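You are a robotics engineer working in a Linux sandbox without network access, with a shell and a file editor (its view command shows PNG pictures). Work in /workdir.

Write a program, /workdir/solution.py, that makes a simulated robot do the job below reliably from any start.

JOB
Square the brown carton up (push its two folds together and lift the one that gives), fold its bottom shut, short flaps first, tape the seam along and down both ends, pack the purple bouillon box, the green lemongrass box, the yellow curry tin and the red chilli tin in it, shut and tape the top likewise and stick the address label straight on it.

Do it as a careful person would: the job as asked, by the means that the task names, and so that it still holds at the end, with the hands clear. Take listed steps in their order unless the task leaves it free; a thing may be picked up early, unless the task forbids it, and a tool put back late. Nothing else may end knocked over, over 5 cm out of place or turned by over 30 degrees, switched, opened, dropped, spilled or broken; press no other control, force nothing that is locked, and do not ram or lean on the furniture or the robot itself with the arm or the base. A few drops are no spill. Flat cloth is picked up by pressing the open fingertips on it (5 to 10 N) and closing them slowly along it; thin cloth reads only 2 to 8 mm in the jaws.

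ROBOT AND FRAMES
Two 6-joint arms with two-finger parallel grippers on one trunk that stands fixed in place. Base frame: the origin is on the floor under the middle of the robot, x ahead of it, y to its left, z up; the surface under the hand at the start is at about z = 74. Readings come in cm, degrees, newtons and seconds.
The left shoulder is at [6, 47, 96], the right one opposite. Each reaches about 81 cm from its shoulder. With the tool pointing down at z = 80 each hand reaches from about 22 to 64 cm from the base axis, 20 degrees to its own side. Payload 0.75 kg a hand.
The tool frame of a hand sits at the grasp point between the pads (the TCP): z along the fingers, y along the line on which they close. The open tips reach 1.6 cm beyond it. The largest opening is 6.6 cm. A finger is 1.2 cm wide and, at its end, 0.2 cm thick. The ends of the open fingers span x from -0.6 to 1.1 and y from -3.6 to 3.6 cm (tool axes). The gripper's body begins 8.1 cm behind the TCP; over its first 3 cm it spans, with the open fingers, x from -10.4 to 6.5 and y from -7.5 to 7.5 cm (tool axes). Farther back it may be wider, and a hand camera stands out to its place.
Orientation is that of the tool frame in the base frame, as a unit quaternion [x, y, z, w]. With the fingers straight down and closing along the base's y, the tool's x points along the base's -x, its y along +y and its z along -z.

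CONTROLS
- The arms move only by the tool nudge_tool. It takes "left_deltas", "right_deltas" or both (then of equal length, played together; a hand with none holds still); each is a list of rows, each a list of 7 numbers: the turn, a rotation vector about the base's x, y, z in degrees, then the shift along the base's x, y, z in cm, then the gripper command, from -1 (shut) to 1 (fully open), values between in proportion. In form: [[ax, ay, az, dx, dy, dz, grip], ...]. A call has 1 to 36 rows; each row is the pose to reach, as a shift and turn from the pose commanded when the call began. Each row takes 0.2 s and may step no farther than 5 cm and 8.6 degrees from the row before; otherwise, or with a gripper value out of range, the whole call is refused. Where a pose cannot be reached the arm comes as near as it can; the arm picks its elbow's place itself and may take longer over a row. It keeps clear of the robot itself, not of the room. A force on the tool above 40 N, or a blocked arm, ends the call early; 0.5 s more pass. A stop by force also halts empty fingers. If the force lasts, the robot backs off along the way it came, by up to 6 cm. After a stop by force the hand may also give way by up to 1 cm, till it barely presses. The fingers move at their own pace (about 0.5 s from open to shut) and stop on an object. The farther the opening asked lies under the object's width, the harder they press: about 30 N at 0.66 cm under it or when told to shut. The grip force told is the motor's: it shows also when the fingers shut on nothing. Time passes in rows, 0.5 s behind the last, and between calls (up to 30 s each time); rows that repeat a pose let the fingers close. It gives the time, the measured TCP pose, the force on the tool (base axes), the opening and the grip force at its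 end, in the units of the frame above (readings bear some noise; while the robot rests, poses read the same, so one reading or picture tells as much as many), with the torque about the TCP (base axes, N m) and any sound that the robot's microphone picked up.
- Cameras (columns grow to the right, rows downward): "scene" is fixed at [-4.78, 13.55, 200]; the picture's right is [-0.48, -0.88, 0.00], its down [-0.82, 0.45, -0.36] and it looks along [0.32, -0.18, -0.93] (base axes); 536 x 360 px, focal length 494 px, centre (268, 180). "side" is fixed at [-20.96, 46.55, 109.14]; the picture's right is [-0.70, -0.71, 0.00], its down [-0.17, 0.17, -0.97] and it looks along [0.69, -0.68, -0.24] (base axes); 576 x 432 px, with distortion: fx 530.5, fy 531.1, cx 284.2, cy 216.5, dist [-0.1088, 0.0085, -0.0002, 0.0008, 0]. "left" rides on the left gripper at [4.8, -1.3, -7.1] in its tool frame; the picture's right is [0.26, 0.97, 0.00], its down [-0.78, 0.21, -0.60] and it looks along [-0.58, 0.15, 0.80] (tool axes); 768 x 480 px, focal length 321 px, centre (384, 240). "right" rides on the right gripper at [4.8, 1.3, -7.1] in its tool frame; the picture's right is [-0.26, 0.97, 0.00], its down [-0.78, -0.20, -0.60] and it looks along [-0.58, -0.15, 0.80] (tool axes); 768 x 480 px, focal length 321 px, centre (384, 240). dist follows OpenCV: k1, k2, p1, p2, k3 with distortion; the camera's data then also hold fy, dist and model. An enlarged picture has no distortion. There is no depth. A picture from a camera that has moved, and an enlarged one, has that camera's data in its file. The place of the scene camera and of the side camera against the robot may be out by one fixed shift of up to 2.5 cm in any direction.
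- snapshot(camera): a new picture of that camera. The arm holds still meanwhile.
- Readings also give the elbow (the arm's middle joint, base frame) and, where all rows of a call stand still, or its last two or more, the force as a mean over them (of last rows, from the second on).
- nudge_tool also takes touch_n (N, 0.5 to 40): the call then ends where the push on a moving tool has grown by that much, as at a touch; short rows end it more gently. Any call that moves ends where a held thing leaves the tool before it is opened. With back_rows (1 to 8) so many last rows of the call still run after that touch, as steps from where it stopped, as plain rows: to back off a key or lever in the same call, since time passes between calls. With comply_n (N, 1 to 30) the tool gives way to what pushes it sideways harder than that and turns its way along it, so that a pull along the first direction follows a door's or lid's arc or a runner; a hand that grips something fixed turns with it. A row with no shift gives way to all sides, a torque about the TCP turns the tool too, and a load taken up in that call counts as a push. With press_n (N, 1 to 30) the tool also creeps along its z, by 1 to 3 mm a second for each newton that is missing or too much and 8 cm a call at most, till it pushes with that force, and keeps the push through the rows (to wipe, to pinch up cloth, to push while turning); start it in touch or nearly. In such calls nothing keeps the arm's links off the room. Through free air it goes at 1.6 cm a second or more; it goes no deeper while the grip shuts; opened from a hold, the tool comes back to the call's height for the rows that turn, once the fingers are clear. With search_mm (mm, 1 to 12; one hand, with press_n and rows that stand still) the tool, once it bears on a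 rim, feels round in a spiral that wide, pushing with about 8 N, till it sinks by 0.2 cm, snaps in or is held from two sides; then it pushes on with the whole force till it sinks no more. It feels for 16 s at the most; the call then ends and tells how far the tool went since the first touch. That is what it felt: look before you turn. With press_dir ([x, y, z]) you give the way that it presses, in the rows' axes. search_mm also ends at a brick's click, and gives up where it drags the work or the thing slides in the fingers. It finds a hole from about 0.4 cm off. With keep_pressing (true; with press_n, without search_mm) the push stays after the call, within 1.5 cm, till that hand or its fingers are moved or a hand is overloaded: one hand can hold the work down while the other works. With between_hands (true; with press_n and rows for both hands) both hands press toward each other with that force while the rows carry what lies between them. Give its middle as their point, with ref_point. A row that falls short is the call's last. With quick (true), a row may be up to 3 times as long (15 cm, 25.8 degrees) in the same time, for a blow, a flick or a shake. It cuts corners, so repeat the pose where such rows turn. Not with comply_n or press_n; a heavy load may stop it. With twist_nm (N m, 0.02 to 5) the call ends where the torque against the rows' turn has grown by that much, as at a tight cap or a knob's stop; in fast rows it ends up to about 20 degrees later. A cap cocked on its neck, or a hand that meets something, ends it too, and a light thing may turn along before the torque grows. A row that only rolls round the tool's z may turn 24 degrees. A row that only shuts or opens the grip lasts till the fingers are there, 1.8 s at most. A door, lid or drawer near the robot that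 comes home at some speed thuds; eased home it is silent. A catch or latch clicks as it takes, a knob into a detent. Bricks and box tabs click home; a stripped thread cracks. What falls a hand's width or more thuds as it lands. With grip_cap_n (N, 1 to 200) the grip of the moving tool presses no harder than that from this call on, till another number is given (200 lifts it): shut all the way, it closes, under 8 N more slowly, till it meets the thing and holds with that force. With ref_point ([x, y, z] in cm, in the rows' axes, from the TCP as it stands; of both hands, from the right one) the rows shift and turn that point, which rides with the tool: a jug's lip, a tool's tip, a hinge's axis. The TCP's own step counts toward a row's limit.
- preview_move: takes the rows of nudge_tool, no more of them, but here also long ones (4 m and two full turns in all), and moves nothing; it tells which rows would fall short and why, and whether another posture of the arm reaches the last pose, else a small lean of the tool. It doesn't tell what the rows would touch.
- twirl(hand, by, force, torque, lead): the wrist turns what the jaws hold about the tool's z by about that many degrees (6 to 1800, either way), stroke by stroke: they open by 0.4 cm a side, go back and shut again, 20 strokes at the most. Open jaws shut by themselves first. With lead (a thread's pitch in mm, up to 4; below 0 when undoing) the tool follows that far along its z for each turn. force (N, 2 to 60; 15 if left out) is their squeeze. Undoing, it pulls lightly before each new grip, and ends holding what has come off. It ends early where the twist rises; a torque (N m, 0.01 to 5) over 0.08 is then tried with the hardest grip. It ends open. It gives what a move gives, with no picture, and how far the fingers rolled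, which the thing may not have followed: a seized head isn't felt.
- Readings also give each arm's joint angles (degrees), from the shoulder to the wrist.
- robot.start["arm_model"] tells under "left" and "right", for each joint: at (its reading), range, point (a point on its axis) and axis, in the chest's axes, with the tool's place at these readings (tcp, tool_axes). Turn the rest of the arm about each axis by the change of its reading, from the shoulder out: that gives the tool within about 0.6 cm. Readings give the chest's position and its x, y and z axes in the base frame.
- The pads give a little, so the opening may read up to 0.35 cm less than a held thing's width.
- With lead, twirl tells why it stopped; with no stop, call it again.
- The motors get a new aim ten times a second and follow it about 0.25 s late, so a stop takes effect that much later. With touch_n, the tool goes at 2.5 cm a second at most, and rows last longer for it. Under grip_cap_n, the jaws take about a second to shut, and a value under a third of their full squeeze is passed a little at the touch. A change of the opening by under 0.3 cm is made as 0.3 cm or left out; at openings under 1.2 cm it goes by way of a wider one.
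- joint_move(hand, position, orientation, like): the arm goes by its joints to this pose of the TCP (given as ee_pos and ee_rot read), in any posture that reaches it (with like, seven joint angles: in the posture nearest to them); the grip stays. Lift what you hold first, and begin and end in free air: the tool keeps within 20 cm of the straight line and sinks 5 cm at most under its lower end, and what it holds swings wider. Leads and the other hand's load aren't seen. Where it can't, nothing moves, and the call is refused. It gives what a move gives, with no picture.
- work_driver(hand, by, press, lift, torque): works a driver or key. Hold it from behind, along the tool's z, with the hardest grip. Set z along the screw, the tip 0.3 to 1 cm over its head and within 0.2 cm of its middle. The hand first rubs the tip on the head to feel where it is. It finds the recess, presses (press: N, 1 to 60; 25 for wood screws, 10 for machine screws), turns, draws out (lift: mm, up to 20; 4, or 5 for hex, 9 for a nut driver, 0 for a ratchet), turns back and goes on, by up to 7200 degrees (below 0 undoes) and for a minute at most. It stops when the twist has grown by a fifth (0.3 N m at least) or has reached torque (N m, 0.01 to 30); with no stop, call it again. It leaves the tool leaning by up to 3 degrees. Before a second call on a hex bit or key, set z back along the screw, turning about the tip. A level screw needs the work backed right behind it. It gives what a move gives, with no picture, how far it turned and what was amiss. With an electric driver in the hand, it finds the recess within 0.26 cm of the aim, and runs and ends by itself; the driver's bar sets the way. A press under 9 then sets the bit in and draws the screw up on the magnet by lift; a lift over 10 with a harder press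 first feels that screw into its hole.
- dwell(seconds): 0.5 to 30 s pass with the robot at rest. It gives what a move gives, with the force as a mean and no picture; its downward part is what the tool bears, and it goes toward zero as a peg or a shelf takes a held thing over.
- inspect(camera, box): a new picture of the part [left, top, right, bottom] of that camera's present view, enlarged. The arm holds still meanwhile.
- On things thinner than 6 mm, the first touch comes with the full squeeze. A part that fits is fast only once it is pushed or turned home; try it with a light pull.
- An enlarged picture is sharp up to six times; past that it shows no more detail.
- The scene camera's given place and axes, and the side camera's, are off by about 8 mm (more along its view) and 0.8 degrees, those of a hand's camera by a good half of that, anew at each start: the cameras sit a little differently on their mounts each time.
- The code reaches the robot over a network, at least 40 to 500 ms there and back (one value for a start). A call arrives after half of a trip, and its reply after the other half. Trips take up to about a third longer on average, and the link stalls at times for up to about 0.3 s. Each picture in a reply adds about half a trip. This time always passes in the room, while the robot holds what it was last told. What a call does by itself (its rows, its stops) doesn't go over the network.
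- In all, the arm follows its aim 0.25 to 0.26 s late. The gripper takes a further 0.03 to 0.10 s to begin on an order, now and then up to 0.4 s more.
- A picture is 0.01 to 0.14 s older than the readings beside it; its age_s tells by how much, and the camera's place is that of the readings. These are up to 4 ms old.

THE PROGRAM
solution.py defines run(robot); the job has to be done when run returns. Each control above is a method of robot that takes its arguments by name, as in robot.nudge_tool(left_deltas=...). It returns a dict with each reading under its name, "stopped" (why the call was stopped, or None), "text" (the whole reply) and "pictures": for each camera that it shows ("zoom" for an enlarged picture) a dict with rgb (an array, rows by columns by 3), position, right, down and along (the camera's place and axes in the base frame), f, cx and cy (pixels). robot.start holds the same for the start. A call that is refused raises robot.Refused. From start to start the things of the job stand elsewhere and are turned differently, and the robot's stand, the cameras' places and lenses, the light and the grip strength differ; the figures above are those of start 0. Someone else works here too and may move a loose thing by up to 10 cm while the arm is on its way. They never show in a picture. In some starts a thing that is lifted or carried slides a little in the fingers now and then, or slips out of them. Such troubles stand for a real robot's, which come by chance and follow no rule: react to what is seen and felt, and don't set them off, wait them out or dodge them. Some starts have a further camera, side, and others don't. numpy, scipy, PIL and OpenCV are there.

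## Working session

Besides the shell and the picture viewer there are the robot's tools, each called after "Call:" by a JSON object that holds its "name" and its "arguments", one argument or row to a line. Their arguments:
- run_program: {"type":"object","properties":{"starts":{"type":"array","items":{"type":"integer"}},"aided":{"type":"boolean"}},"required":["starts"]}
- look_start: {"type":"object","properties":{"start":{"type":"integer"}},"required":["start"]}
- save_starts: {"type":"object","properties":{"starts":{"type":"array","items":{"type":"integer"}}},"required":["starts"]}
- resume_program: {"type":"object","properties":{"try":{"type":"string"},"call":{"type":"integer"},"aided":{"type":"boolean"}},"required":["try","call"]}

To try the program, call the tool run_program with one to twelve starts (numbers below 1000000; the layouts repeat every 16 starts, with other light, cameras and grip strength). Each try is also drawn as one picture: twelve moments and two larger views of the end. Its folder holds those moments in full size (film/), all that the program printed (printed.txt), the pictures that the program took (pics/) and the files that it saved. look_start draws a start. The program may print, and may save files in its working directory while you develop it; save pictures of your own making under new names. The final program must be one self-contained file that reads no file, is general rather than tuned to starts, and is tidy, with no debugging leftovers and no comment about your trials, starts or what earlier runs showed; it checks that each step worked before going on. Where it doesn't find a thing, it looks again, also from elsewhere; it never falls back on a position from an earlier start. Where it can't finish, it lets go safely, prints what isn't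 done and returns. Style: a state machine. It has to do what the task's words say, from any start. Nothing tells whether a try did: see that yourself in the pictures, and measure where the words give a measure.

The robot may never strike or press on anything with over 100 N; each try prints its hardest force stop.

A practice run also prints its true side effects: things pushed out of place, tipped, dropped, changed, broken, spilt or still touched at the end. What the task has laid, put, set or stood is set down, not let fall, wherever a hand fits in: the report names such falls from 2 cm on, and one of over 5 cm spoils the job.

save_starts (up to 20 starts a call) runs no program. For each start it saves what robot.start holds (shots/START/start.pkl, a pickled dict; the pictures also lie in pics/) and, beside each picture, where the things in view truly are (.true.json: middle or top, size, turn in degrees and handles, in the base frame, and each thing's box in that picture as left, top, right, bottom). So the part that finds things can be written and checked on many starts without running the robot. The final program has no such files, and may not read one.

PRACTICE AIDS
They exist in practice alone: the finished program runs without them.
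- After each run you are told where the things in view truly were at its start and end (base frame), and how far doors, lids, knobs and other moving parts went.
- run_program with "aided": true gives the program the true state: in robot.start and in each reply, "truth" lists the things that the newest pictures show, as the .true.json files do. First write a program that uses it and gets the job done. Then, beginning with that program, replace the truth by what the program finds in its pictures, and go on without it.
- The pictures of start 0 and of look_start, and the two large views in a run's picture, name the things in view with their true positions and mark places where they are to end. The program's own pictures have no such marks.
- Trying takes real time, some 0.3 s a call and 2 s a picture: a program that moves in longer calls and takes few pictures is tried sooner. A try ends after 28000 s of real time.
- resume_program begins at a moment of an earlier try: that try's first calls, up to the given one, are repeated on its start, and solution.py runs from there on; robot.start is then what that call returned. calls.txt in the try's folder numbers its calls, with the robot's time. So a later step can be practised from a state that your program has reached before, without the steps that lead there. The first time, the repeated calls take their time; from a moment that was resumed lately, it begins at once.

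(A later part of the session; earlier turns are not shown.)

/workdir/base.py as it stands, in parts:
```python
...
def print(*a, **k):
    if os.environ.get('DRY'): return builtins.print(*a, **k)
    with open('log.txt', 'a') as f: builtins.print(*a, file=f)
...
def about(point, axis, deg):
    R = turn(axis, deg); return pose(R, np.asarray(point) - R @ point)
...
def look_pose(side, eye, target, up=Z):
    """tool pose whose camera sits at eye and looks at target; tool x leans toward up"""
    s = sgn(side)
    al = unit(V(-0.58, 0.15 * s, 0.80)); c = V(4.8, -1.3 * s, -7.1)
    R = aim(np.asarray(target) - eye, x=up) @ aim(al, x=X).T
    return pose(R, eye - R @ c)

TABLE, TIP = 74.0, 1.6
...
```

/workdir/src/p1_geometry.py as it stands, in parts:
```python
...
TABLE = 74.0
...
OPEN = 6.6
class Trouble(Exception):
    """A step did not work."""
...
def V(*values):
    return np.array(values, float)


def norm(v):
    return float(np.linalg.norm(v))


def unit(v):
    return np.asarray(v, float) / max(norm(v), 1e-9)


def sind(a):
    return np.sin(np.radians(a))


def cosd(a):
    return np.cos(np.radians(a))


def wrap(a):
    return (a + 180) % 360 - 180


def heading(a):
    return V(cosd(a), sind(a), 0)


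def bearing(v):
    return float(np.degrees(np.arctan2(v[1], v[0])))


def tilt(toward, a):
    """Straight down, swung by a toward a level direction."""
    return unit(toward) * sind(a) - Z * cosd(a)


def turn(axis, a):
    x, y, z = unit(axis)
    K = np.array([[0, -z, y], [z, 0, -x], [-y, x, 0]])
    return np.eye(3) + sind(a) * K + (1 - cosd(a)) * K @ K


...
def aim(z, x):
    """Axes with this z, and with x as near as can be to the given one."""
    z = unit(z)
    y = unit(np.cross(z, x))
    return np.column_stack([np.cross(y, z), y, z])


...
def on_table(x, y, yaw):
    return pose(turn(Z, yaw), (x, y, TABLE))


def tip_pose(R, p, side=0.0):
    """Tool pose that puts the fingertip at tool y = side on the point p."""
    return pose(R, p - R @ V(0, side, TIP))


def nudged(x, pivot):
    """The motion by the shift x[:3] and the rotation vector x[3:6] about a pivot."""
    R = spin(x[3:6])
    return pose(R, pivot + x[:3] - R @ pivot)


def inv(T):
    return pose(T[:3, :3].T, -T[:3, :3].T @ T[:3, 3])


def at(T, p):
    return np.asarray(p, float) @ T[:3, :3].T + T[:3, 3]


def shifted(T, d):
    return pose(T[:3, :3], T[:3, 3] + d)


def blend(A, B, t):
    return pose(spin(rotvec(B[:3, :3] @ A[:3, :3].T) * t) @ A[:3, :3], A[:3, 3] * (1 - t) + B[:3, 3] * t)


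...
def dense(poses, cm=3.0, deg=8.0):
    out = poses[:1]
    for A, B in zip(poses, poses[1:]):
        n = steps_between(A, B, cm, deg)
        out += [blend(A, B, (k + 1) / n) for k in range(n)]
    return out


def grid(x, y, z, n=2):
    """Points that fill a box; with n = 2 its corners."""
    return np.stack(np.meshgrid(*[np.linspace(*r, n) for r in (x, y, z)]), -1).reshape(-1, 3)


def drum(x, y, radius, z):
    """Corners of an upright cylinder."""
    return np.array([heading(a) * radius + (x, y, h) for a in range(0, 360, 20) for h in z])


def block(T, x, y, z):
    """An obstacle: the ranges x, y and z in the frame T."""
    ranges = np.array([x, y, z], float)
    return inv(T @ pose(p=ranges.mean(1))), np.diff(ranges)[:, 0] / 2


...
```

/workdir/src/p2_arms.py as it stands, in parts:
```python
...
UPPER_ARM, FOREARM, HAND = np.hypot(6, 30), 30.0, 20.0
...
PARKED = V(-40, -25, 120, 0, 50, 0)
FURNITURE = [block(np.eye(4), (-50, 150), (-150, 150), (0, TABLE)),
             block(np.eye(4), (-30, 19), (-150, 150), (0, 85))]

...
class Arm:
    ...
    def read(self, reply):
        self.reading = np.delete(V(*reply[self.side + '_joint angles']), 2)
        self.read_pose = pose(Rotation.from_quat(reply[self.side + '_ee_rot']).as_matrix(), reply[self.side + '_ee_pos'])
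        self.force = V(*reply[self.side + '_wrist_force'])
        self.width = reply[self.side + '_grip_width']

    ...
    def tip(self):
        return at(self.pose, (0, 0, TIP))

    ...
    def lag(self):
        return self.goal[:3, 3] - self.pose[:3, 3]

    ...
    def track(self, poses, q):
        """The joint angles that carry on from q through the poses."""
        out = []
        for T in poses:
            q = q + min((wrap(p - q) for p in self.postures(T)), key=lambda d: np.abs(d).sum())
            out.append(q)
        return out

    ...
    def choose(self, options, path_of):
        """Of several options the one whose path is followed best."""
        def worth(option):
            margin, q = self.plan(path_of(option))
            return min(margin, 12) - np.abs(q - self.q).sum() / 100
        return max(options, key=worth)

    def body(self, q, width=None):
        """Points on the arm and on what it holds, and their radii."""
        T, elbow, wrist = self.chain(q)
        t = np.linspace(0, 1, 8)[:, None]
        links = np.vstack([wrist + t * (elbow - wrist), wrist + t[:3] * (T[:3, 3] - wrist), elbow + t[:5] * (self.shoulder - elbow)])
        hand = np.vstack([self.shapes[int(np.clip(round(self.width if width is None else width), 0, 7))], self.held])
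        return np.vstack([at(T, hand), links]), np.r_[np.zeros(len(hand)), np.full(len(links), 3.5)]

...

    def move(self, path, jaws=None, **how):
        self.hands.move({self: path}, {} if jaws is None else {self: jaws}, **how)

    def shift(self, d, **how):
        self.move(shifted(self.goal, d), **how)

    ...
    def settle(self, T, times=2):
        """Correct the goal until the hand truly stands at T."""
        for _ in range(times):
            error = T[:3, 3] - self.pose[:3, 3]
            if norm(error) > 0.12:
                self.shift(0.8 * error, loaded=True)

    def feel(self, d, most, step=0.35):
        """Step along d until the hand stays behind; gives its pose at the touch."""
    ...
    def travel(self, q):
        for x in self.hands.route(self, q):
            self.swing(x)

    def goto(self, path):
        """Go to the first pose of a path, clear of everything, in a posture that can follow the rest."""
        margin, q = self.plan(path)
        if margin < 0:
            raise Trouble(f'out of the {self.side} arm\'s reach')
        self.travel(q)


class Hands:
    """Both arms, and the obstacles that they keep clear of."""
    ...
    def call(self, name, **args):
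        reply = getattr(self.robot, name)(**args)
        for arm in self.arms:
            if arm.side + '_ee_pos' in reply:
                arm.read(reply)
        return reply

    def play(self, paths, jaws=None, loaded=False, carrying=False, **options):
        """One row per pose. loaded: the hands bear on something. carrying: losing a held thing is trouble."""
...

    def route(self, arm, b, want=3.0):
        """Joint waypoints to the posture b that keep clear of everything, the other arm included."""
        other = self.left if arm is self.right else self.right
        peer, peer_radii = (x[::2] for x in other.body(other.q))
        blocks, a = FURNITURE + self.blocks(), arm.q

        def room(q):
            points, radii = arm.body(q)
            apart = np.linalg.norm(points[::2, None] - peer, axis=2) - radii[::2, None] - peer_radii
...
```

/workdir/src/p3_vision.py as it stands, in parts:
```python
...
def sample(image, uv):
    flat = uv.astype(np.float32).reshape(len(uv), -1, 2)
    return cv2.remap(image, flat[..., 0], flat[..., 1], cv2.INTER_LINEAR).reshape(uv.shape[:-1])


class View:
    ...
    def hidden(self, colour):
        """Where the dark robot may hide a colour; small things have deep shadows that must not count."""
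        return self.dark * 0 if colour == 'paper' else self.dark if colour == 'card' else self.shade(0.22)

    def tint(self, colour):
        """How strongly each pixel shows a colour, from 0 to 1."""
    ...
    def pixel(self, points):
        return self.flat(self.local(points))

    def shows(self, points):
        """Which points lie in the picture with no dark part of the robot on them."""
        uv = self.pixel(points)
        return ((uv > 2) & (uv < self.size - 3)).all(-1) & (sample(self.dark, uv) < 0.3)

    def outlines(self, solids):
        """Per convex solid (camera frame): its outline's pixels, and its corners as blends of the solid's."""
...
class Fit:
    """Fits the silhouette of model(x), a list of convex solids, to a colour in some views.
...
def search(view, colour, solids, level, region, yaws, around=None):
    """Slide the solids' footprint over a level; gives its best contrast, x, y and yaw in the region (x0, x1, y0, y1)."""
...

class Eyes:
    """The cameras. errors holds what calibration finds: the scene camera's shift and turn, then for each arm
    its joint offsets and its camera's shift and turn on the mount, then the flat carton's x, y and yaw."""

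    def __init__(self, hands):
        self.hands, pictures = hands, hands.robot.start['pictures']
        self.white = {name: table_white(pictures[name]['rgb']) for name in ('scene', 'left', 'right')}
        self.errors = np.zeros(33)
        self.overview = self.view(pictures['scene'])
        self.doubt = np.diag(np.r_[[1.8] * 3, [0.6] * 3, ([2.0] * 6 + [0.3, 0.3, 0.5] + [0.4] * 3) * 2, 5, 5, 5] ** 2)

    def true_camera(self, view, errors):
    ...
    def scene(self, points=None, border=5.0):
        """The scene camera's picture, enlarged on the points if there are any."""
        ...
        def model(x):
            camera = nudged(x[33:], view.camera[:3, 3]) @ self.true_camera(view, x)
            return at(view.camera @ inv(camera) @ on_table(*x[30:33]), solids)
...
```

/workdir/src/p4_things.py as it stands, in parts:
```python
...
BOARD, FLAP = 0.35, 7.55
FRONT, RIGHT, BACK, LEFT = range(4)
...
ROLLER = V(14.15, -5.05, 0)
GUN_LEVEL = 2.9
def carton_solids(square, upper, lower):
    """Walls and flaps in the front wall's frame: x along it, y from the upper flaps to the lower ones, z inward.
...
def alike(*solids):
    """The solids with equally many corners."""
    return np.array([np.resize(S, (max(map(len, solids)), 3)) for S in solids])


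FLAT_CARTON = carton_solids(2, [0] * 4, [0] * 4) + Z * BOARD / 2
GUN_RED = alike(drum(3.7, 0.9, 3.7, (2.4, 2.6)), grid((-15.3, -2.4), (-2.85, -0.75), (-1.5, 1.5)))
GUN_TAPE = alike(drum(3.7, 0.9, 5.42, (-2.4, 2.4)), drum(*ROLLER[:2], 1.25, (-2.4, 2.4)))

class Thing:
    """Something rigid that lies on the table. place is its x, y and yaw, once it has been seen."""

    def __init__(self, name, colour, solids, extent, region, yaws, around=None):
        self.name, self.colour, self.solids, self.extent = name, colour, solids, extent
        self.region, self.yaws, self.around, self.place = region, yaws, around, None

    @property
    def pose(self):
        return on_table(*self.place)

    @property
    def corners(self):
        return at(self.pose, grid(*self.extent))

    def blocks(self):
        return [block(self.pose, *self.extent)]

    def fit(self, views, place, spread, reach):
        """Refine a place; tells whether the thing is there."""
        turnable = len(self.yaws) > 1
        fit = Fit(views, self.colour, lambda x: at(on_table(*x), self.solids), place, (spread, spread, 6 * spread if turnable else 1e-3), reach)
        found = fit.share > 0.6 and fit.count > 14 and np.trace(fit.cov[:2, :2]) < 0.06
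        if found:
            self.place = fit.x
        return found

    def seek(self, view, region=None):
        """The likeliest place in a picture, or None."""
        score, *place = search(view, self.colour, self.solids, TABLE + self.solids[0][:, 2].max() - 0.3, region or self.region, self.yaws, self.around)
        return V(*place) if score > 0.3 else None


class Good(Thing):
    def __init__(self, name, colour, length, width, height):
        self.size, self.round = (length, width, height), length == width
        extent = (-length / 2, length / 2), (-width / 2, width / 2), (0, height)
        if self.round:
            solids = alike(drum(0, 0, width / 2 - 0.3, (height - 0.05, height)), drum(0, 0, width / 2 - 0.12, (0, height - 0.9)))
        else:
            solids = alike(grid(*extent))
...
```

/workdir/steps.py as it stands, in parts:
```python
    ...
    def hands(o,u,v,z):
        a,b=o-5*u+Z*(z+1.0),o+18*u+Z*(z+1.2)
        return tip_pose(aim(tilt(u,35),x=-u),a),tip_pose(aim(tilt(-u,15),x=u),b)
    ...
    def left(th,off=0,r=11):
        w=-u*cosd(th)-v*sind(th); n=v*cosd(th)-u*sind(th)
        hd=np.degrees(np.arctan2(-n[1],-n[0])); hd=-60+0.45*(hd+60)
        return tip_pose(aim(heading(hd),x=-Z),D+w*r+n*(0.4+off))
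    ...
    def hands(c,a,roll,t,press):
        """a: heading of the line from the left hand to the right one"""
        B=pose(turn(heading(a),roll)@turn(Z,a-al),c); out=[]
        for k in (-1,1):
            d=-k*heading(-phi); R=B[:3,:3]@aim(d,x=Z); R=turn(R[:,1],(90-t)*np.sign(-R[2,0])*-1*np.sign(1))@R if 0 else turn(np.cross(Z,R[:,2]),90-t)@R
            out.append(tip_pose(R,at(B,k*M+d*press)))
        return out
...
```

```bash
cd /workdir && python3 - <<'E'
s=open('src/p1_geometry.py').read()
s=s[:s.index('def block(')]+'''def block(T, x, y, z, rounding=0.0):
    """An obstacle: the ranges x, y and z in the frame T, its upright edges rounded."""
    ranges = np.array([x, y, z], float)
    return inv(T @ pose(p=ranges.mean(1))), np.diff(ranges)[:, 0] / 2 - (rounding, rounding, 0), rounding


def distance(blocks, points):
    """Signed distance of each point from the nearest block."""
    signed = lambda a, b: np.hypot(np.maximum(a, 0), np.maximum(b, 0)) + np.minimum(np.maximum(a, b), 0)
    out = np.full(len(points), 99.0)
    for T, half, rounding in blocks:
        x, y, z = (np.abs(at(T, points)) - half).T
        out = np.minimum(out, signed(signed(x, y) - rounding, z))
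    return out
'''
s=s.replace('''def tip_pose(''','''def place_of(T):
    return V(T[0, 3], T[1, 3], bearing(T[:3, 0]))


def tip_pose(''')
open('src/p1_geometry.py','w').write(s)

s=open('src/p3_vision.py').read()
s=s.replace('''class Eyes:''','''def likeliest(views, colour, model, options):
    """The option whose silhouette covers the most of a colour and the least of anything else."""
    images = [((view.tint(colour) - 0.45) * (1 - view.hidden(colour)))[::2, ::2] for view in views]

    def score(x):
        solids, total = model(x), 0.0
        for view, evidence in zip(views, images):
            cover = np.zeros(evidence.shape, np.uint8)
            for uv, _ in view.outlines(view.local(solids)).values():
                cv2.fillConvexPoly(cover, np.round(uv * 4).astype(np.int32), 1, cv2.LINE_8, 3)
            total += float(np.sum(evidence * cover))
        return total
    return max(options, key=score)


def coverage(view, colour, points):
    """The share of the visible points that show a colour; None if too few are visible."""
    seen = view.shows(points)
    return float(np.mean(sample(view.tint(colour), view.pixel(points[seen])) > 0.4)) if seen.mean() > 0.7 else None


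class Eyes:''')
open('src/p3_vision.py','w').write(s)

s=open('src/p4_things.py').read()
s=s[:s.index('class Thing:')]+'''class Thing:
    """Something rigid that lies on the table. place is its x, y and yaw, once it has been seen.
    extents are the blocks that it takes up; region and yaws tell where it is sought."""

    def __init__(self, name, colour, solids, extents, region, yaws, around=None):
        self.name, self.colour, self.solids, self.extents = name, colour, solids, extents
        self.region, self.yaws, self.around, self.place = region, yaws, around, None

    @property
    def pose(self):
        return on_table(*self.place)

    @property
    def points(self):
        return at(self.pose, self.solids).reshape(-1, 3)

    def blocks(self, place=None):
        return [block(self.pose if place is None else on_table(*place), *extent) for extent in self.extents]

    def fit(self, views, place, spread=0.8, reach=12):
        """Refine a place; tells whether the thing is there."""
        spread = spread, spread, 5 * spread if len(self.yaws) > 1 else 1e-3
        fit = Fit(views, self.colour, lambda x: at(on_table(*x), self.solids), place, spread, reach)
        found = fit.share > 0.55 and fit.count > 14 and np.trace(fit.cov[:2, :2]) < 0.06
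        if found:
            self.place = fit.x
        return found

    def seek(self, view):
        """The likeliest place in a picture, or None."""
        score, *place = search(view, self.colour, self.solids, TABLE + self.solids[0][:, 2].max() - 0.3, self.region, self.yaws, self.around)
        return V(*place) if score > 0.3 else None


class Good(Thing):
    """One of the things to pack; row is its side of the carton."""

    def __init__(self, name, colour, size, row):
        length, self.width, self.height = size
        self.row, self.round, r = row, length == self.width, self.width / 2
        extent = (-length / 2, length / 2), (-r, r), (0, self.height)
        if self.round:
            solids = alike(drum(0, 0, r - 0.3, (self.height - 0.05, self.height)), drum(0, 0, r - 0.12, (0, self.height - 0.9)))
            self.hull = drum(0, 0, r, extent[2])
        else:
            solids, self.hull = alike(grid(*extent)), grid(*extent, 4)
        super().__init__(name, colour, solids, [extent + (r * self.round,)], (18, 68, -34, 36), [0] if self.round else range(0, 180, 6))

    def grasp(self, side, lean, off=0.0):
        """Tool pose in the thing's frame; the hand leans toward the given side, where its camera is."""
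        return pose(turn(Z, side)) @ tip_pose(aim(tilt(-X, lean), X), V(off, 0, self.height - 2.0))

    def sides(self, step):
        return range(0, 360, step if self.round else 180)


def new_things():
    """The goods in the order of packing, the flat carton, the tape gun and the label on its feeder."""
    goods = [Good('purple bouillon box', 'purple', (9.8, 5.0, 3.2), 1), Good('green lemongrass box', 'green', (11.0, 4.4, 3.4), -1),
             Good('yellow curry tin', 'yellow', (5.2, 5.2, 3.8), 1), Good('red chilli tin', 'red', (4.6, 4.6, 3.6), -1)]
    flat = Thing('flat carton', 'card', FLAT_CARTON, [((-11.4, 26.4), (-12.7, 12.7), (0, 1.4))], (22, 62, -36, 10), range(-150, -28, 4))
    gun = Thing('tape gun', 'red', GUN_RED + Z * GUN_LEVEL,
                [((-15.4, -2), (-3, -0.6), (0, 4.6)), ((-1.8, 9.2), (-4.6, 6.4), (0, 6), 5.5), ((-3, 15.4), (-6.3, -1), (0, 5.5))],
                (26, 72, -68, -20), range(-80, 81, 4))
    paper, feeder = ((-5.7, 5.7), (-3.8, 3.8), (7.48, 7.52)), ((-3.4, 8.5), (-6, 6), (0, 7.5))
    label = Thing('address label', 'paper', alike(grid(*paper)), [paper, feeder], (42, 70, -4, 32), range(-50, 51, 4), [grid(*feeder)])
    return goods, flat, gun, label


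class Box:
    """The erected carton, which stands on its open flaps or, once upright, on its taped bottom.
    state holds its x, y and yaw, the angle between its walls and the angles of its upper and lower flaps.
    Its frame lies on the table under its middle, with x along the seam to the right and y to the back."""

    def __init__(self, place, square, upright):
        self.upright, self.level = upright, 5.25 if upright else 12.6
        self.state = np.r_[place, square, [0] * 4, [90 * upright] * 4].astype(float)
        self.top = self.level + 5.1 + BOARD

    @property
    def pose(self):
        return on_table(*self.state[:3])

    @property
    def flaps(self):
        return self.state[4:8]

    def solids(self, state):
        T = on_table(*state[:3]) @ pose(np.column_stack([X, -Z, Y]), Z * self.level - 7.5 * heading(state[3]) - Y * BOARD / 2)
        return at(T, carton_solids(state[3], state[4:8], state[8:]))

    @property
    def points(self):
        return self.solids(self.state).reshape(-1, 3)

    def blocks(self):
        local = at(inv(self.pose), self.points)
        return [block(self.pose, *zip(local.min(0), local.max(0)))]

    def hinge(self, k):
        """Frame in the middle of an upper flap's crease: y inward, z up."""
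        across = heading(self.state[3])
        middle, inward = ((-7.5 * across, Y), (11 * X, np.cross(Z, across)), (7.5 * across, -Y), (-11 * X, np.cross(across, Z)))[k]
        return self.pose @ pose(np.column_stack([np.cross(inward, Z), inward, Z]), middle + Z * (self.level + (5.1, 4.72)[k % 2]))

    def fit(self, views, unsure=(), wide=False):
        """Refine the state; unsure flaps are first tried at all angles, and wide looks far around."""
        state = self.state.copy()
        vary = lambda i, values: likeliest(views, 'card', self.solids, [state + np.eye(12)[i] * (x - state[i]) for x in values])
        for span in (12, 6, 3) if wide else ():
            for i, scale in ((0, 1), (1, 1), (2, 5), (0, 1), (1, 1), (2, 5)):
                state = vary(i, state[i] + scale * np.linspace(-span, span, 13))
        for k in unsure:
            state = vary(4 + k, sorted(range(-40, 101, 10), key=lambda a: abs(a - state[4 + k])))
        fit = Fit(views, 'card', self.solids, state, [1, 1, 4, 2.5] + [6] * 4 + [0.5 if self.upright else 5] * 4, 24, 3.0)
        found = fit.share > 0.7 and fit.count > 50
        if found:
            self.state = fit.x
        return found


def on_flap(a, r, off=0.0, x=0.0):
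    """In a hinge's frame: the point r from the crease and off above the outer face of a flap at the angle a."""
    return V(x, r * sind(a) - (BOARD + off) * cosd(a), r * cosd(a) + (BOARD + off) * sind(a))


def flap_pinch(a, camera, lean=0.0, r=5.3, x=0.0):
    """Tool pose round a flap, with the camera toward x (1) or -x (-1) and the hand leaning that way."""
    return tip_pose(turn(X, -a) @ aim(tilt(-camera * X, lean), camera * X), on_flap(a, r, -BOARD / 2, x))


def fingertip(p, camera, out, lean=0.0, width=OPEN):
    """Tool pose with the inner fingertip at p, the hand tilted out over the wall."""
    R = aim(tilt(Y, out) * cosd(lean) - camera * X * sind(lean), camera * X)
    return tip_pose(R, p, np.sign(R[1, 1]) * (width / 2 + 0.1))


def give(a, most):
    """How far arm and carton yield while a flap is pushed through the angle a."""
    return Y * most * np.clip(a / 25, 0, 1) * max(0, cosd(a)) * (1 + a / 150)


def tuck(camera, first, out):
    """Rows of angle, tool pose and opening that push a short flap round and squeeze it to its wall."""
    rows = []
    for a in np.r_[np.arange(first, 90, 7.5), np.arange(90, 160, 8.4)]:
        p = on_flap(a, np.interp(a, (90, 157), (5.6, 4.7)), 0.1, -1.5 * camera) + give(a, 1.0)
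        t = np.interp(a, (0, 80, 157), (out, 22, 18))
        width = OPEN if a < 100 else min(OPEN, (p[1] + 0.3) / cosd(t))
        rows.append((a, fingertip(p, camera, t, np.interp(a, (50, 100), (0, 12)), width), width))
    return rows


def gun_pose(x, z, lean):
    """The hanging gun in the frame of the carton's top: its roller at x and z, its handle leaning to the left."""
    along = tilt(X, lean)
    R = np.column_stack([along, np.cross(-Y, along), -Y])
    return pose(R, V(x, 0, z) - R @ ROLLER)
'''
open('src/p4_things.py','w').write(s)
E
python3 - <<'E'
import sys; sys.path.insert(0,'/workdir')
import base, lib, numpy as np
print(np.abs(base.gun_pose(base.V(3,0,1),-base.X,30)-lib.gun_pose(3,1,30)).max())
E
```

```text
0.0
```

```bash
cd /workdir && python3 - <<'E'
s=open('src/p4_things.py').read()
s=s.replace("""        self.region, self.yaws, self.around, self.place = region, yaws, around, None

    @property
    def pose(self):
        return on_table(*self.place)
""","""        self.region, self.yaws, self.around, self.place, self.level = region, yaws, around, None, 0.0

    def posed(self, place):
        return shifted(on_table(*place), Z * self.level)

    @property
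    def pose(self):
        return self.posed(self.place)
""")
s=s.replace("block(self.pose if place is None else on_table(*place), *extent)","block(self.posed(self.place if place is None else place), *extent)")
s=s.replace("lambda x: at(on_table(*x), self.solids)","lambda x: at(self.posed(x), self.solids)")
s=s.replace("""    def seek(self, view):
        \"\"\"The likeliest place in a picture, or None.\"\"\"
        score, *place = search(view, self.colour, self.solids, TABLE + self.solids[0][:, 2].max() - 0.3, self.region, self.yaws, self.around)
""","""    def seek(self, view, region=None):
        \"\"\"The likeliest place in a picture, or None.\"\"\"
        top = TABLE + self.level + self.solids[0][:, 2].max() - 0.3
        score, *place = search(view, self.colour, self.solids, top, region or self.region, self.yaws, self.around)
""")
s=s.replace('''    def hinge(self, k):''','''    def shell(self):
        """The walls and the upper flaps as obstacles."""
        out = []
        for k, half in enumerate((11, 7.5, 11, 7.5)):
            out += [block(self.hinge(k), (-half, half), (-BOARD, 0), (-10, 0)),
                    block(self.hinge(k) @ pose(turn(X, -self.flaps[k])), (-half, half), (-BOARD, 0), (0, FLAP))]
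        return out

    def hinge(self, k):''')
s=s.replace("self.upright, self.level = upright, 5.25 if upright else 12.6","self.name, self.upright, self.level = 'carton', upright, 5.25 if upright else 12.6")
s=s.replace("Thing('flat carton'","Thing('carton'")
open('src/p4_things.py','w').write(s)
s=open('src/p2_arms.py').read()
s=s.replace('''    def body(self, q, width=None):''','''    def look_pose(self, eye, target, up):
        """The tool pose that sets the camera at eye, looking at target."""
        R = aim(target - eye, up) @ aim(V(-0.58, 0.15 * self.sign, 0.8), X).T
        return pose(R, eye - R @ V(4.8, -1.3 * self.sign, -7.1))

    def body(self, q, width=None):''')
s=s.replace('''    def route(self, arm, b''','''    def allows(self, arm, path, skip=(), width=None, room=0.35):
        """Whether an arm can follow a path and has room at its waypoints."""
        if max(norm(T[:3, 3] - HAND * T[:3, 2] - arm.shoulder) for T in path) > UPPER_ARM + FOREARM - 1:
            return False
        margin, q = arm.plan(path)
        return margin > 4 and all(self.room(arm, x, skip, width) > room for x in arm.track(path, q))

    def route(self, arm, b''')
s=s.replace('''    def move(self, path, jaws=None, **how):''','''    def play(self, path, jaws, **how):
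        self.hands.play({self: path}, {self: jaws}, **how)

    def move(self, path, jaws=None, **how):''')
s=s.replace('''             block(np.eye(4), (-30, 19), (-150, 150), (0, 85))]''','''             block(np.eye(4), (-30, 19), (-150, 150), (0, 85)),
             block(np.eye(4), (19, 150), (-150, -56), (0, 83)),
             block(np.eye(4), (19, 150), (36, 150), (0, 83))]''')
open('src/p2_arms.py','w').write(s)
E
cat > src/p5_bench.py <<'E'


# ----------------------------------------------------------------- the bench

class Bench:
    """What is known of the table: finds the things and moves the goods about."""

    def __init__(self, robot):
        self.hands = Hands(robot)
        self.eyes = Eyes(self.hands)
        self.left, self.right = self.hands.arms
        self.goods, self.flat, self.gun, self.label = new_things()
        self.packed, self.box = [], None
        self.edge, self.work = None, None
        self.put_back = None

    @property
    def loose(self):
        return [good for good in self.goods if good not in self.packed]

    def note(self, thing):
        self.hands.obstacles[thing.name] = thing.blocks()

    def park(self, *arms):
        for arm in arms:
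            if np.abs(arm.reading - PARKED).max() > 5:
                arm.travel(PARKED + arm.offset)

    def peek(self, arm, target, sides):
        """A hand camera's picture of a point, from one of the offsets in sides."""
        poses = [arm.look_pose(target + side, target, heading(a) + Z / 5) for side in sides for a in range(0, 360, 30)]
        poses = [T for T in poses if self.hands.allows(arm, [T], room=3)]
        if not poses:
            raise Trouble('no place to look from')
        arm.goto([arm.choose(poses, lambda T: [T])])
        return self.eyes.hand(arm)

    def views(self, region, arms):
        """Pictures of a region: from the scene camera, again with the free arms out of its way, then from their cameras."""
        yield self.eyes.scene()
        self.park(*arms)
        yield self.eyes.scene()
        x0, x1, y0, y1 = region
        for y in np.interp((0.5, 0.2, 0.8), (0, 1), (y0, y1)):
            target = V((x0 + x1) / 2, y, TABLE)
            arm = min(arms, key=lambda arm: norm(arm.shoulder - target))
            yield self.peek(arm, target, [unit((arm.shoulder - target) * (1, 1, 0)) * d + Z * 38 for d in (10, 18, 26)])
            self.park(arm)

    def confirm(self, thing, view, place):
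        """Measure a thing that a picture suggests at a place."""
        if place is None:
            return False
        close = view if view.arm else self.eyes.scene(at(thing.posed(place), thing.solids))
        if thing.fit([close], place, 1.0):
            self.note(thing)
            return True
        return False

    def locate(self, things, arms):
        missing = list(things)
        for view in self.views(np.array([t.region for t in things]).mean(0), arms):
            missing = [t for t in missing if not self.confirm(t, view, t.seek(view))]
            if not missing:
                return
        raise Trouble('did not find the ' + ' and the '.join(t.name for t in missing))

    def sight(self, thing, arm):
        """A last look with the hand that is about to take a thing."""
        expected, views = thing.place, [self.eyes.hand(arm)]
        if not (thing.fit(views, expected, 0.6, 10) or thing.fit(views + [self.eyes.scene(thing.points)], expected, 0.6, 10)):
            raise Trouble(f'the {thing.name} is not where it was')
        self.note(thing)

    def see_box(self, *arms, unsure=(), needed=True):
        """Fit the carton to the scene camera's picture and to those of the given hands."""
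        views = [self.eyes.scene(self.box.points)] + [self.eyes.hand(arm) for arm in arms]
        found = self.box.fit(views, unsure) or needed and self.box.fit([self.eyes.scene()] + views, unsure, wide=True)
        if needed and not found:
            raise Trouble('the carton does not look as it should')
        self.note(self.box)
        return found

    # Moving the goods

    def grasps(self, good, arm, place, kinds):
        """The grasps (tool poses in the thing's frame) by which an arm can take a good at a place."""
        for lean, off in kinds:
            for side in good.sides(20):
                K = good.grasp(side, lean, off)
                T = on_table(*place) @ K
                if self.hands.allows(arm, [shifted(T, Z * 6), T], [good.name], good.width + 1.7):
                    yield K

    def packing_grasps(self, good, place):
        return self.grasps(good, self.right, place, [(30, 0), (18, 0)] if good.round else [(8, 0.7), (0, 2), (14, 0)])

    def moving_grasps(self, good, arm, place):
        return self.grasps(good, arm, place, [(15, 0), (30, 0)] if good.round else [(0, 0), (15, 0), (0, 2), (28, 1)])

    def packable(self, good, place):
        return next(self.packing_grasps(good, place), None) is not None

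    def free_places(self, good, keep_clear):
        """Places on the table with room for a good, the nearest first."""
        blocks, places = self.hands.blocks([good.name]), []
        for x in np.arange(self.edge + 2.5, 60, 1.5):
            for y in np.arange(-30, 22, 1.5):
                for yaw in [0] if good.round else range(0, 180, 15):
                    hull = at(on_table(x, y, yaw), good.hull[good.hull[:, 2] == 0] + Z)
                    if hull[:, 0].min() > self.edge - 0.5 and hull[:, 0].max() < 62 and hull[:, 1].max() < 22:
                        room = min(distance(blocks, hull).min(), distance(keep_clear, hull).min() + 1.2)
                        if room > 1.5:
                            places.append((norm(good.place[:2] - (x, y)) - 2.5 * min(room, 4), x, y, yaw))
        return [V(*place[1:]) for place in sorted(places)]

    def plan_move(self, good, keep_clear, suits):
        """Arm, grasp and goal for moving a good to a place that suits, or None."""
        grasps = [(arm, K) for arm in self.hands.arms for K in self.moving_grasps(good, arm, good.place)]
        for place in self.free_places(good, keep_clear) if grasps else ():
            if suits(place):
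                for arm, K in grasps:
                    for yaw in good.sides(40):
                        T = on_table(*place + (0, 0, yaw)) @ K
                        if self.hands.allows(arm, [shifted(T, Z * 6), T], [good.name], good.width + 1.7):
                            return arm, K, place + (0, 0, yaw)
        return None

    def take(self, good, arm, K):
        other = self.left if arm is self.right else self.right
        self.park(other)
        arm.grip(min(OPEN, good.width + 1.7), hold=0)
        arm.goto([shifted(good.pose @ K, Z * 6), good.pose @ K])
        arm.move(shifted(good.pose @ K, Z * 4.5))
        self.sight(good, arm)
        T = good.pose @ K
        arm.move(shifted(T, Z * 2.8))
        arm.settle(shifted(T, Z * 2.8), 1)
        arm.shift(-Z * 2.8, cm=1.0, loaded=True)
        arm.grip(0, hold=3, grip_cap_n=12)
        if abs(arm.width - good.width) > 0.8:
            raise Trouble(f'missed the {good.name}')
        K = inv(good.pose) @ arm.pose
        arm.held, origin = at(inv(K), good.hull), good.place
        self.put_back = lambda: self.set_down(good, arm, K, origin)
        del self.hands.obstacles[good.name]
        arm.shift(Z * 6, cm=2, carrying=True)

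    def check_grip(self, good, arm):
        if abs(arm.width - good.width) > 0.8:
            self.put_back = None
            raise Trouble(f'lost the {good.name}')

    def release(self, good, arm):
        self.put_back, arm.held = None, np.zeros((0, 3))
        arm.grip(min(OPEN, good.width + 1.0), grip_cap_n=200)

    def set_down(self, good, arm, K, place):
        self.check_grip(good, arm)
        T = on_table(*place) @ K
        arm.goto([shifted(T, Z * 6), T])
        self.check_grip(good, arm)
        arm.move([shifted(T, Z * 1.5), shifted(T, Z * 0.7), T], cm=1.5, loaded=True, carrying=True)
        self.release(good, arm)
        good.place = place
        self.note(good)
        arm.shift(Z * 7, loaded=True)

    def move_good(self, good, arm, K, place):
        self.take(good, arm, K)
        self.set_down(good, arm, K, place)
        self.park(arm)

    def move_aside(self, good, keep_clear):
        """Take a good out of the way, to a place from which it can be packed later."""
        takeable = lambda place: self.packable(good, place) or any(True for _ in self.moving_grasps(good, self.left, place))
        plan = good is self.loose[0] and self.plan_move(good, keep_clear, lambda place: self.packable(good, place))
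        plan = plan or self.plan_move(good, keep_clear, takeable)
        if plan:
            self.move_good(good, *plan)
        return bool(plan)

    def bring_in_reach(self, good):
        """Move a good to where the right hand can take it, after moving one that blocks this."""
        keep_clear, suits = self.box.blocks(), lambda place: self.packable(good, place)
        plan = self.plan_move(good, keep_clear, suits)
        if plan:
            return self.move_good(good, *plan)
        for other in self.loose[1:]:
            del self.hands.obstacles[other.name]
            plan = self.plan_move(good, keep_clear, suits)
            self.note(other)
            wanted = plan and [block(on_table(*place), (-7.5, 7.5), (-6, 6), (0, 5)) for place in (plan[2], good.place)]
            if plan and self.move_aside(other, keep_clear + wanted):
                return None
        raise Trouble(f'no way to get at the {good.name}')
E
cat > src/p6_job.py <<'E'


# ------------------------------------------------------------------- the job

TASKS = ('square the carton', 'fold its bottom', 'tape its bottom', 'pack the goods', 'fold its top', 'tape its top', 'stick the label on')
PINCH_U, SCOOP_TILT, TUBE = 13.0, 50, 25.2


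class Job(Bench):
    """Each state is a method that does one step, checks it and names the next state."""

    # Where to go on after trouble in a state, if not in the same one.
    AFTER_TROUBLE = dict(calibrate='survey', stand_up='make_room', square='make_room', long_flaps='short_flaps',
                         fetch_gun='review', tape='review', return_gun='review', check_tape='review')

    def __init__(self, robot):
        super().__init__(robot)
        self.done, self.depth, self.gun_home, self.gun_grip = 0, None, None, None

    def run(self, state='survey'):
        troubles = []
        while state:
            try:
                state = getattr(self, state)()
            except (Trouble, self.hands.robot.Refused) as trouble:
                print(f'{state}: {trouble}')
                troubles.append((state, self.done, len(self.packed)))
                self.let_go()
                if troubles.count(troubles[-1]) > 4 or len(troubles) > 20:
                    print('Not done: ' + ', '.join(TASKS[self.done:]) + '.')
                    return
                state = self.AFTER_TROUBLE.get(state, state)
        print('The carton is packed, taped and labelled.')

    def let_go(self):
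        """Put down what is held, open the hands and take them away; each part is tried whatever the others do."""
        def clear(arm):
            arm.held = np.zeros((0, 3))
            arm.goal = arm.pose
            arm.grip(min(OPEN, arm.width + 2.5), grip_cap_n=200)
            if self.hands.room(arm, arm.q) < 3:
                back = shifted(arm.goal, -4 * arm.goal[:3, 2])
                arm.move([back, shifted(back, Z * 6)], cm=1.5, loaded=True)
        put_back, self.put_back = self.put_back, None
        for step in [put_back] * bool(put_back) + [lambda: clear(self.right), lambda: clear(self.left),
                                                   lambda: self.park(self.right), lambda: self.park(self.left)]:
            try:
                step()
            except (Trouble, self.hands.robot.Refused) as trouble:
                print(f'while letting go: {trouble}')

    # Looking round

    def survey(self):
        self.eyes.forget()
        self.hands.obstacles = {'unseen': [block(np.eye(4), (19, 85), (-100, 100), (0, 84))]}
        self.park(self.left, self.right)
        for view in self.views(self.flat.region, self.hands.arms):
            place = self.flat.seek(view)
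            if place is not None:
                self.eyes.errors[30:] = place
                if self.eyes.calibrate(view if view.arm else self.eyes.scene(at(on_table(*place), FLAT_CARTON), 9), FLAT_CARTON):
                    return 'calibrate'
        raise Trouble('did not find the flat carton')

    def calibrate(self):
        """Picture the carton from widely different postures, which shows each joint's offset."""
        middle, rng = at(on_table(*self.eyes.errors[30:]), (7.5, 0, 0)), np.random.default_rng(1)
        for arm in self.hands.arms:
            postures = []
            while len(postures) < 40:
                eye = middle + rng.uniform((-24, -25, 22), (14, 25, 38)) + Y * 8 * arm.sign
                T = arm.look_pose(eye, middle + rng.normal(0, (4, 4, 0)), heading(rng.uniform(0, 360)) + Z * rng.uniform(-0.3, 0.5))
                postures += [q for q in arm.postures(T) if arm.margin(q) > 8 and abs(q[3]) < 120 and self.hands.room(arm, q) > 5][:1]
            spread, chosen = np.array(postures) * (1, 1, 1, 0.6, 1, 0.3), [0]
            while len(chosen) < 9:
                chosen.append(int(np.linalg.norm(spread[:, None] - spread[chosen], axis=2).min(1).argmax()))
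            fitted = 0
            while chosen:
                k = min(chosen, key=lambda k: np.abs(postures[k] - arm.q).sum())
                chosen.remove(k)
                arm.travel(postures[k])
                self.hands.call('dwell', seconds=0.5)
                fitted += self.eyes.calibrate(self.eyes.hand(arm), FLAT_CARTON)
            self.park(arm)
            if fitted < 6:
                raise Trouble(f'the {arm.side} camera\'s pictures of the carton do not agree')
        return 'take_stock'

    def take_stock(self):
        for things in ([self.flat], self.goods + [self.label], [self.gun]):
            self.locate(things, self.hands.arms)
        del self.hands.obstacles['unseen']
        self.edge = min(thing.points[:, 0].min() for thing in self.goods + [self.flat])
        self.work = V(max(40.5, self.edge + 12), -15, -42)
        return 'make_room'

    # Squaring the carton

    @staticmethod
    def scoop_pose(T, v, z):
        return T @ tip_pose(aim(tilt(Y, SCOOP_TILT), X), V(PINCH_U, v, z), 3.5)

    def sweep(self, place):
        """Places that the flat carton passes on its way to a new one."""
        return [place_of(blend(self.flat.posed(self.flat.place) @ pose(p=7.5 * X), on_table(*place) @ pose(p=7.5 * X), t) @ pose(p=-7.5 * X))
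                for t in np.linspace(0, 1, 5)]

    def in_the_way(self, blocks):
        return [good for good in self.goods if distance(blocks, at(good.pose, good.hull)).min() < 0.4]

    def scoop_place(self):
        """The nearest place of the flat carton at which the right hand has room to scoop it up."""
        rim = grid(*self.flat.extents[0][:2], (1, 1), 9)[::9]
        fixed, now = self.gun.blocks() + self.label.blocks(), at(self.flat.pose, rim)
        low, high = np.minimum(now.min(0), (0, -49, 0)), np.maximum(now.max(0), (63, 20, 99))
        room = min(0.8, distance(fixed, now).min() - 0.05)
        moves = [(np.hypot(x, y) + 0.3 * abs(a), x, y, a) for x in np.arange(-3, 18, 1.5) for y in np.arange(-12, 13, 1.5) for a in range(-24, 41, 4)]
        best = None
        for cost, x, y, a in sorted(moves):
            if best and cost > best[0]:
                break
            middle = at(self.flat.pose, 7.5 * X) + (x, y, 0)
            place = place_of(pose(turn(Z, self.flat.place[2] + a), middle) @ pose(p=-7.5 * X))
            T, spare = on_table(*place), 0.7 * (cost > 0)
            start = self.scoop_pose(T, -14.3, 2.0)
            if start[0, 3] < self.edge or not self.hands.allows(self.right, [start, self.scoop_pose(T, -10, 2.0)],
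                                                                [t.name for t in self.goods + [self.flat]], OPEN, 0.6 + spare):
                continue
            way = self.sweep(place)
            swept = np.vstack([at(on_table(*p), rim) for p in way])
            if distance(fixed, swept).min() > room and (swept >= low - 0.1).all() and (swept <= high + 0.1).all():
                blocks = [b for p in way[1:] * (cost > 0) for b in self.flat.blocks(p)] + [block(T, (2, 22), (-28, -12), (0, 5))]
                cost += 7 * len(self.in_the_way(blocks))
                if not best or cost < best[0]:
                    best = cost, place, blocks
        if not best:
            raise Trouble('no room to pick the carton up')
        return best[1:]

    def make_room(self):
        """Clear the goods from where the carton is worked on, and draw it to where it can be picked up."""
        self.park(self.left, self.right)
        self.locate([self.flat] + self.goods, self.hands.arms)
        place, needed = self.scoop_place()
        needed += [block(on_table(*self.work), (-15, 15), (-15, 15), (0, 18), 15)]
        blocking = self.in_the_way(needed)
        if blocking:
            if not any(self.move_aside(good, needed) for good in blocking):
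                raise Trouble('no free place for the goods')
            return 'make_room'
        if norm(place - self.flat.place) < 0.1:
            return 'stand_up'
        arm, old = self.right, self.flat.place
        away = bearing(at(self.flat.pose, 7.5 * X) - arm.shoulder) - old[2]
        K = tip_pose(aim(tilt(heading(away), 15), -heading(away)), V(7.5, 0, 1.0))
        arm.grip(OPEN, hold=0)
        arm.goto([shifted(self.flat.pose @ K, Z * 6), on_table(*place) @ K])
        self.sight(self.flat, arm)
        arm.move(shifted(self.flat.pose @ K, Z * 1.0))
        arm.feel(-Z, 3)
        sink = arm.goal[2, 3] - (self.flat.pose @ K)[2, 3] - 0.3
        arm.move([shifted(on_table(*p) @ K, Z * sink) for p in self.sweep(place)], cm=1, deg=3, loaded=True)
        arm.shift(Z * 7, loaded=True)
        self.park(arm)
        self.locate([self.flat], self.hands.arms)
        if norm(self.flat.place - place) > 0.7 * norm(old - place) + 0.7:
            raise Trouble('the carton did not follow the hand')
        return 'make_room'

    def stand_up(self):
        """Slide a finger under the back flap where it overhangs, raise the carton on its far edge and grip it."""
        arm = self.right
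        arm.grip(OPEN, hold=0)
        T = self.flat.pose
        arm.goto([self.scoop_pose(T, -14.3, 8), self.scoop_pose(T, -14.3, 0), self.scoop_pose(T, -10, 0),
                  T @ pose(aim(-Z, X), (PINCH_U, 0, 26))])
        self.sight(self.flat, arm)
        T = self.flat.pose
        arm.move([self.scoop_pose(T, -14.3, 4), self.scoop_pose(T, -14.3, 1.0)])
        table = at(arm.feel(-Z, 3), (0, 3.5, TIP))[2] - TABLE
        hover = self.scoop_pose(T, -14.3, table + 0.35)
        arm.move([shifted(hover, Z * 0.55), hover], loaded=True)
        arm.settle(hover)
        arm.shift(T[:3, 1] * 3.2, cm=0.5, loaded=True)

        def raised(angle, further, width=OPEN, deeper=0.0):
            p = V(PINCH_U, 13.6 + further, table + 0.35) - (24.7 - deeper) * V(0, cosd(angle), -sind(angle))
            return T @ tip_pose(aim(tilt(Y, min(SCOOP_TILT, 88 - angle)), X), p, width / 2 + 0.2)
        arm.move([raised(a, further) for a, further in ((3, 0.4), (10, 0.7), (20, 1.0), (30, 1.3), (40, 1.6), (50, 1.9))], cm=0.9, loaded=True)
        widths = np.r_[np.linspace(OPEN, 0, 13)[1:], 0, 0, 0]
        arm.play([raised(50, 1.9, w, 0.5) for w in widths], widths, loaded=True)
        if arm.width < 0.06:
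            raise Trouble('the flap slipped off the finger')
        arm.move([raised(60, -3, 0), raised(75, -8, 0), raised(88, -14, 0)], cm=2, loaded=True, carrying=True)
        arm.shift(Z * (TABLE + TUBE - 0.9 - arm.tip[2]), cm=0.5, loaded=True)
        arm.grip(1.4)
        arm.shift(-Z * 3, cm=0.5, loaded=True)
        arm.grip(0, hold=2)
        if arm.width < 0.06:
            raise Trouble('missed the flap')
        self.depth = TABLE + TUBE - arm.tip[2]
        del self.hands.obstacles['carton']
        return 'square'

    def square(self):
        """With the carton in the air, push its left fold round until the creases stay square; then set it down."""
        left, right = self.hands.arms
        tip_level = TABLE + TUBE - self.depth
        back = pose(turn(Z, -45), (43, -11, TABLE + 7))
        held = lambda T: T @ tip_pose(aim(-Z, X), Z * (tip_level - TABLE))
        right.move([shifted(right.goal, Z * 8), held(back)], carrying=True)
        self.hands.obstacles['carton'] = [block(back, (-25, 14), (-1.5, 1.5), (0, TUBE))]

        def post(angle, off=0.0):
            along, out = -heading(angle), heading(angle + 90)
            pointing = -60 + 0.45 * (wrap(bearing(-out) - 45) + 60)
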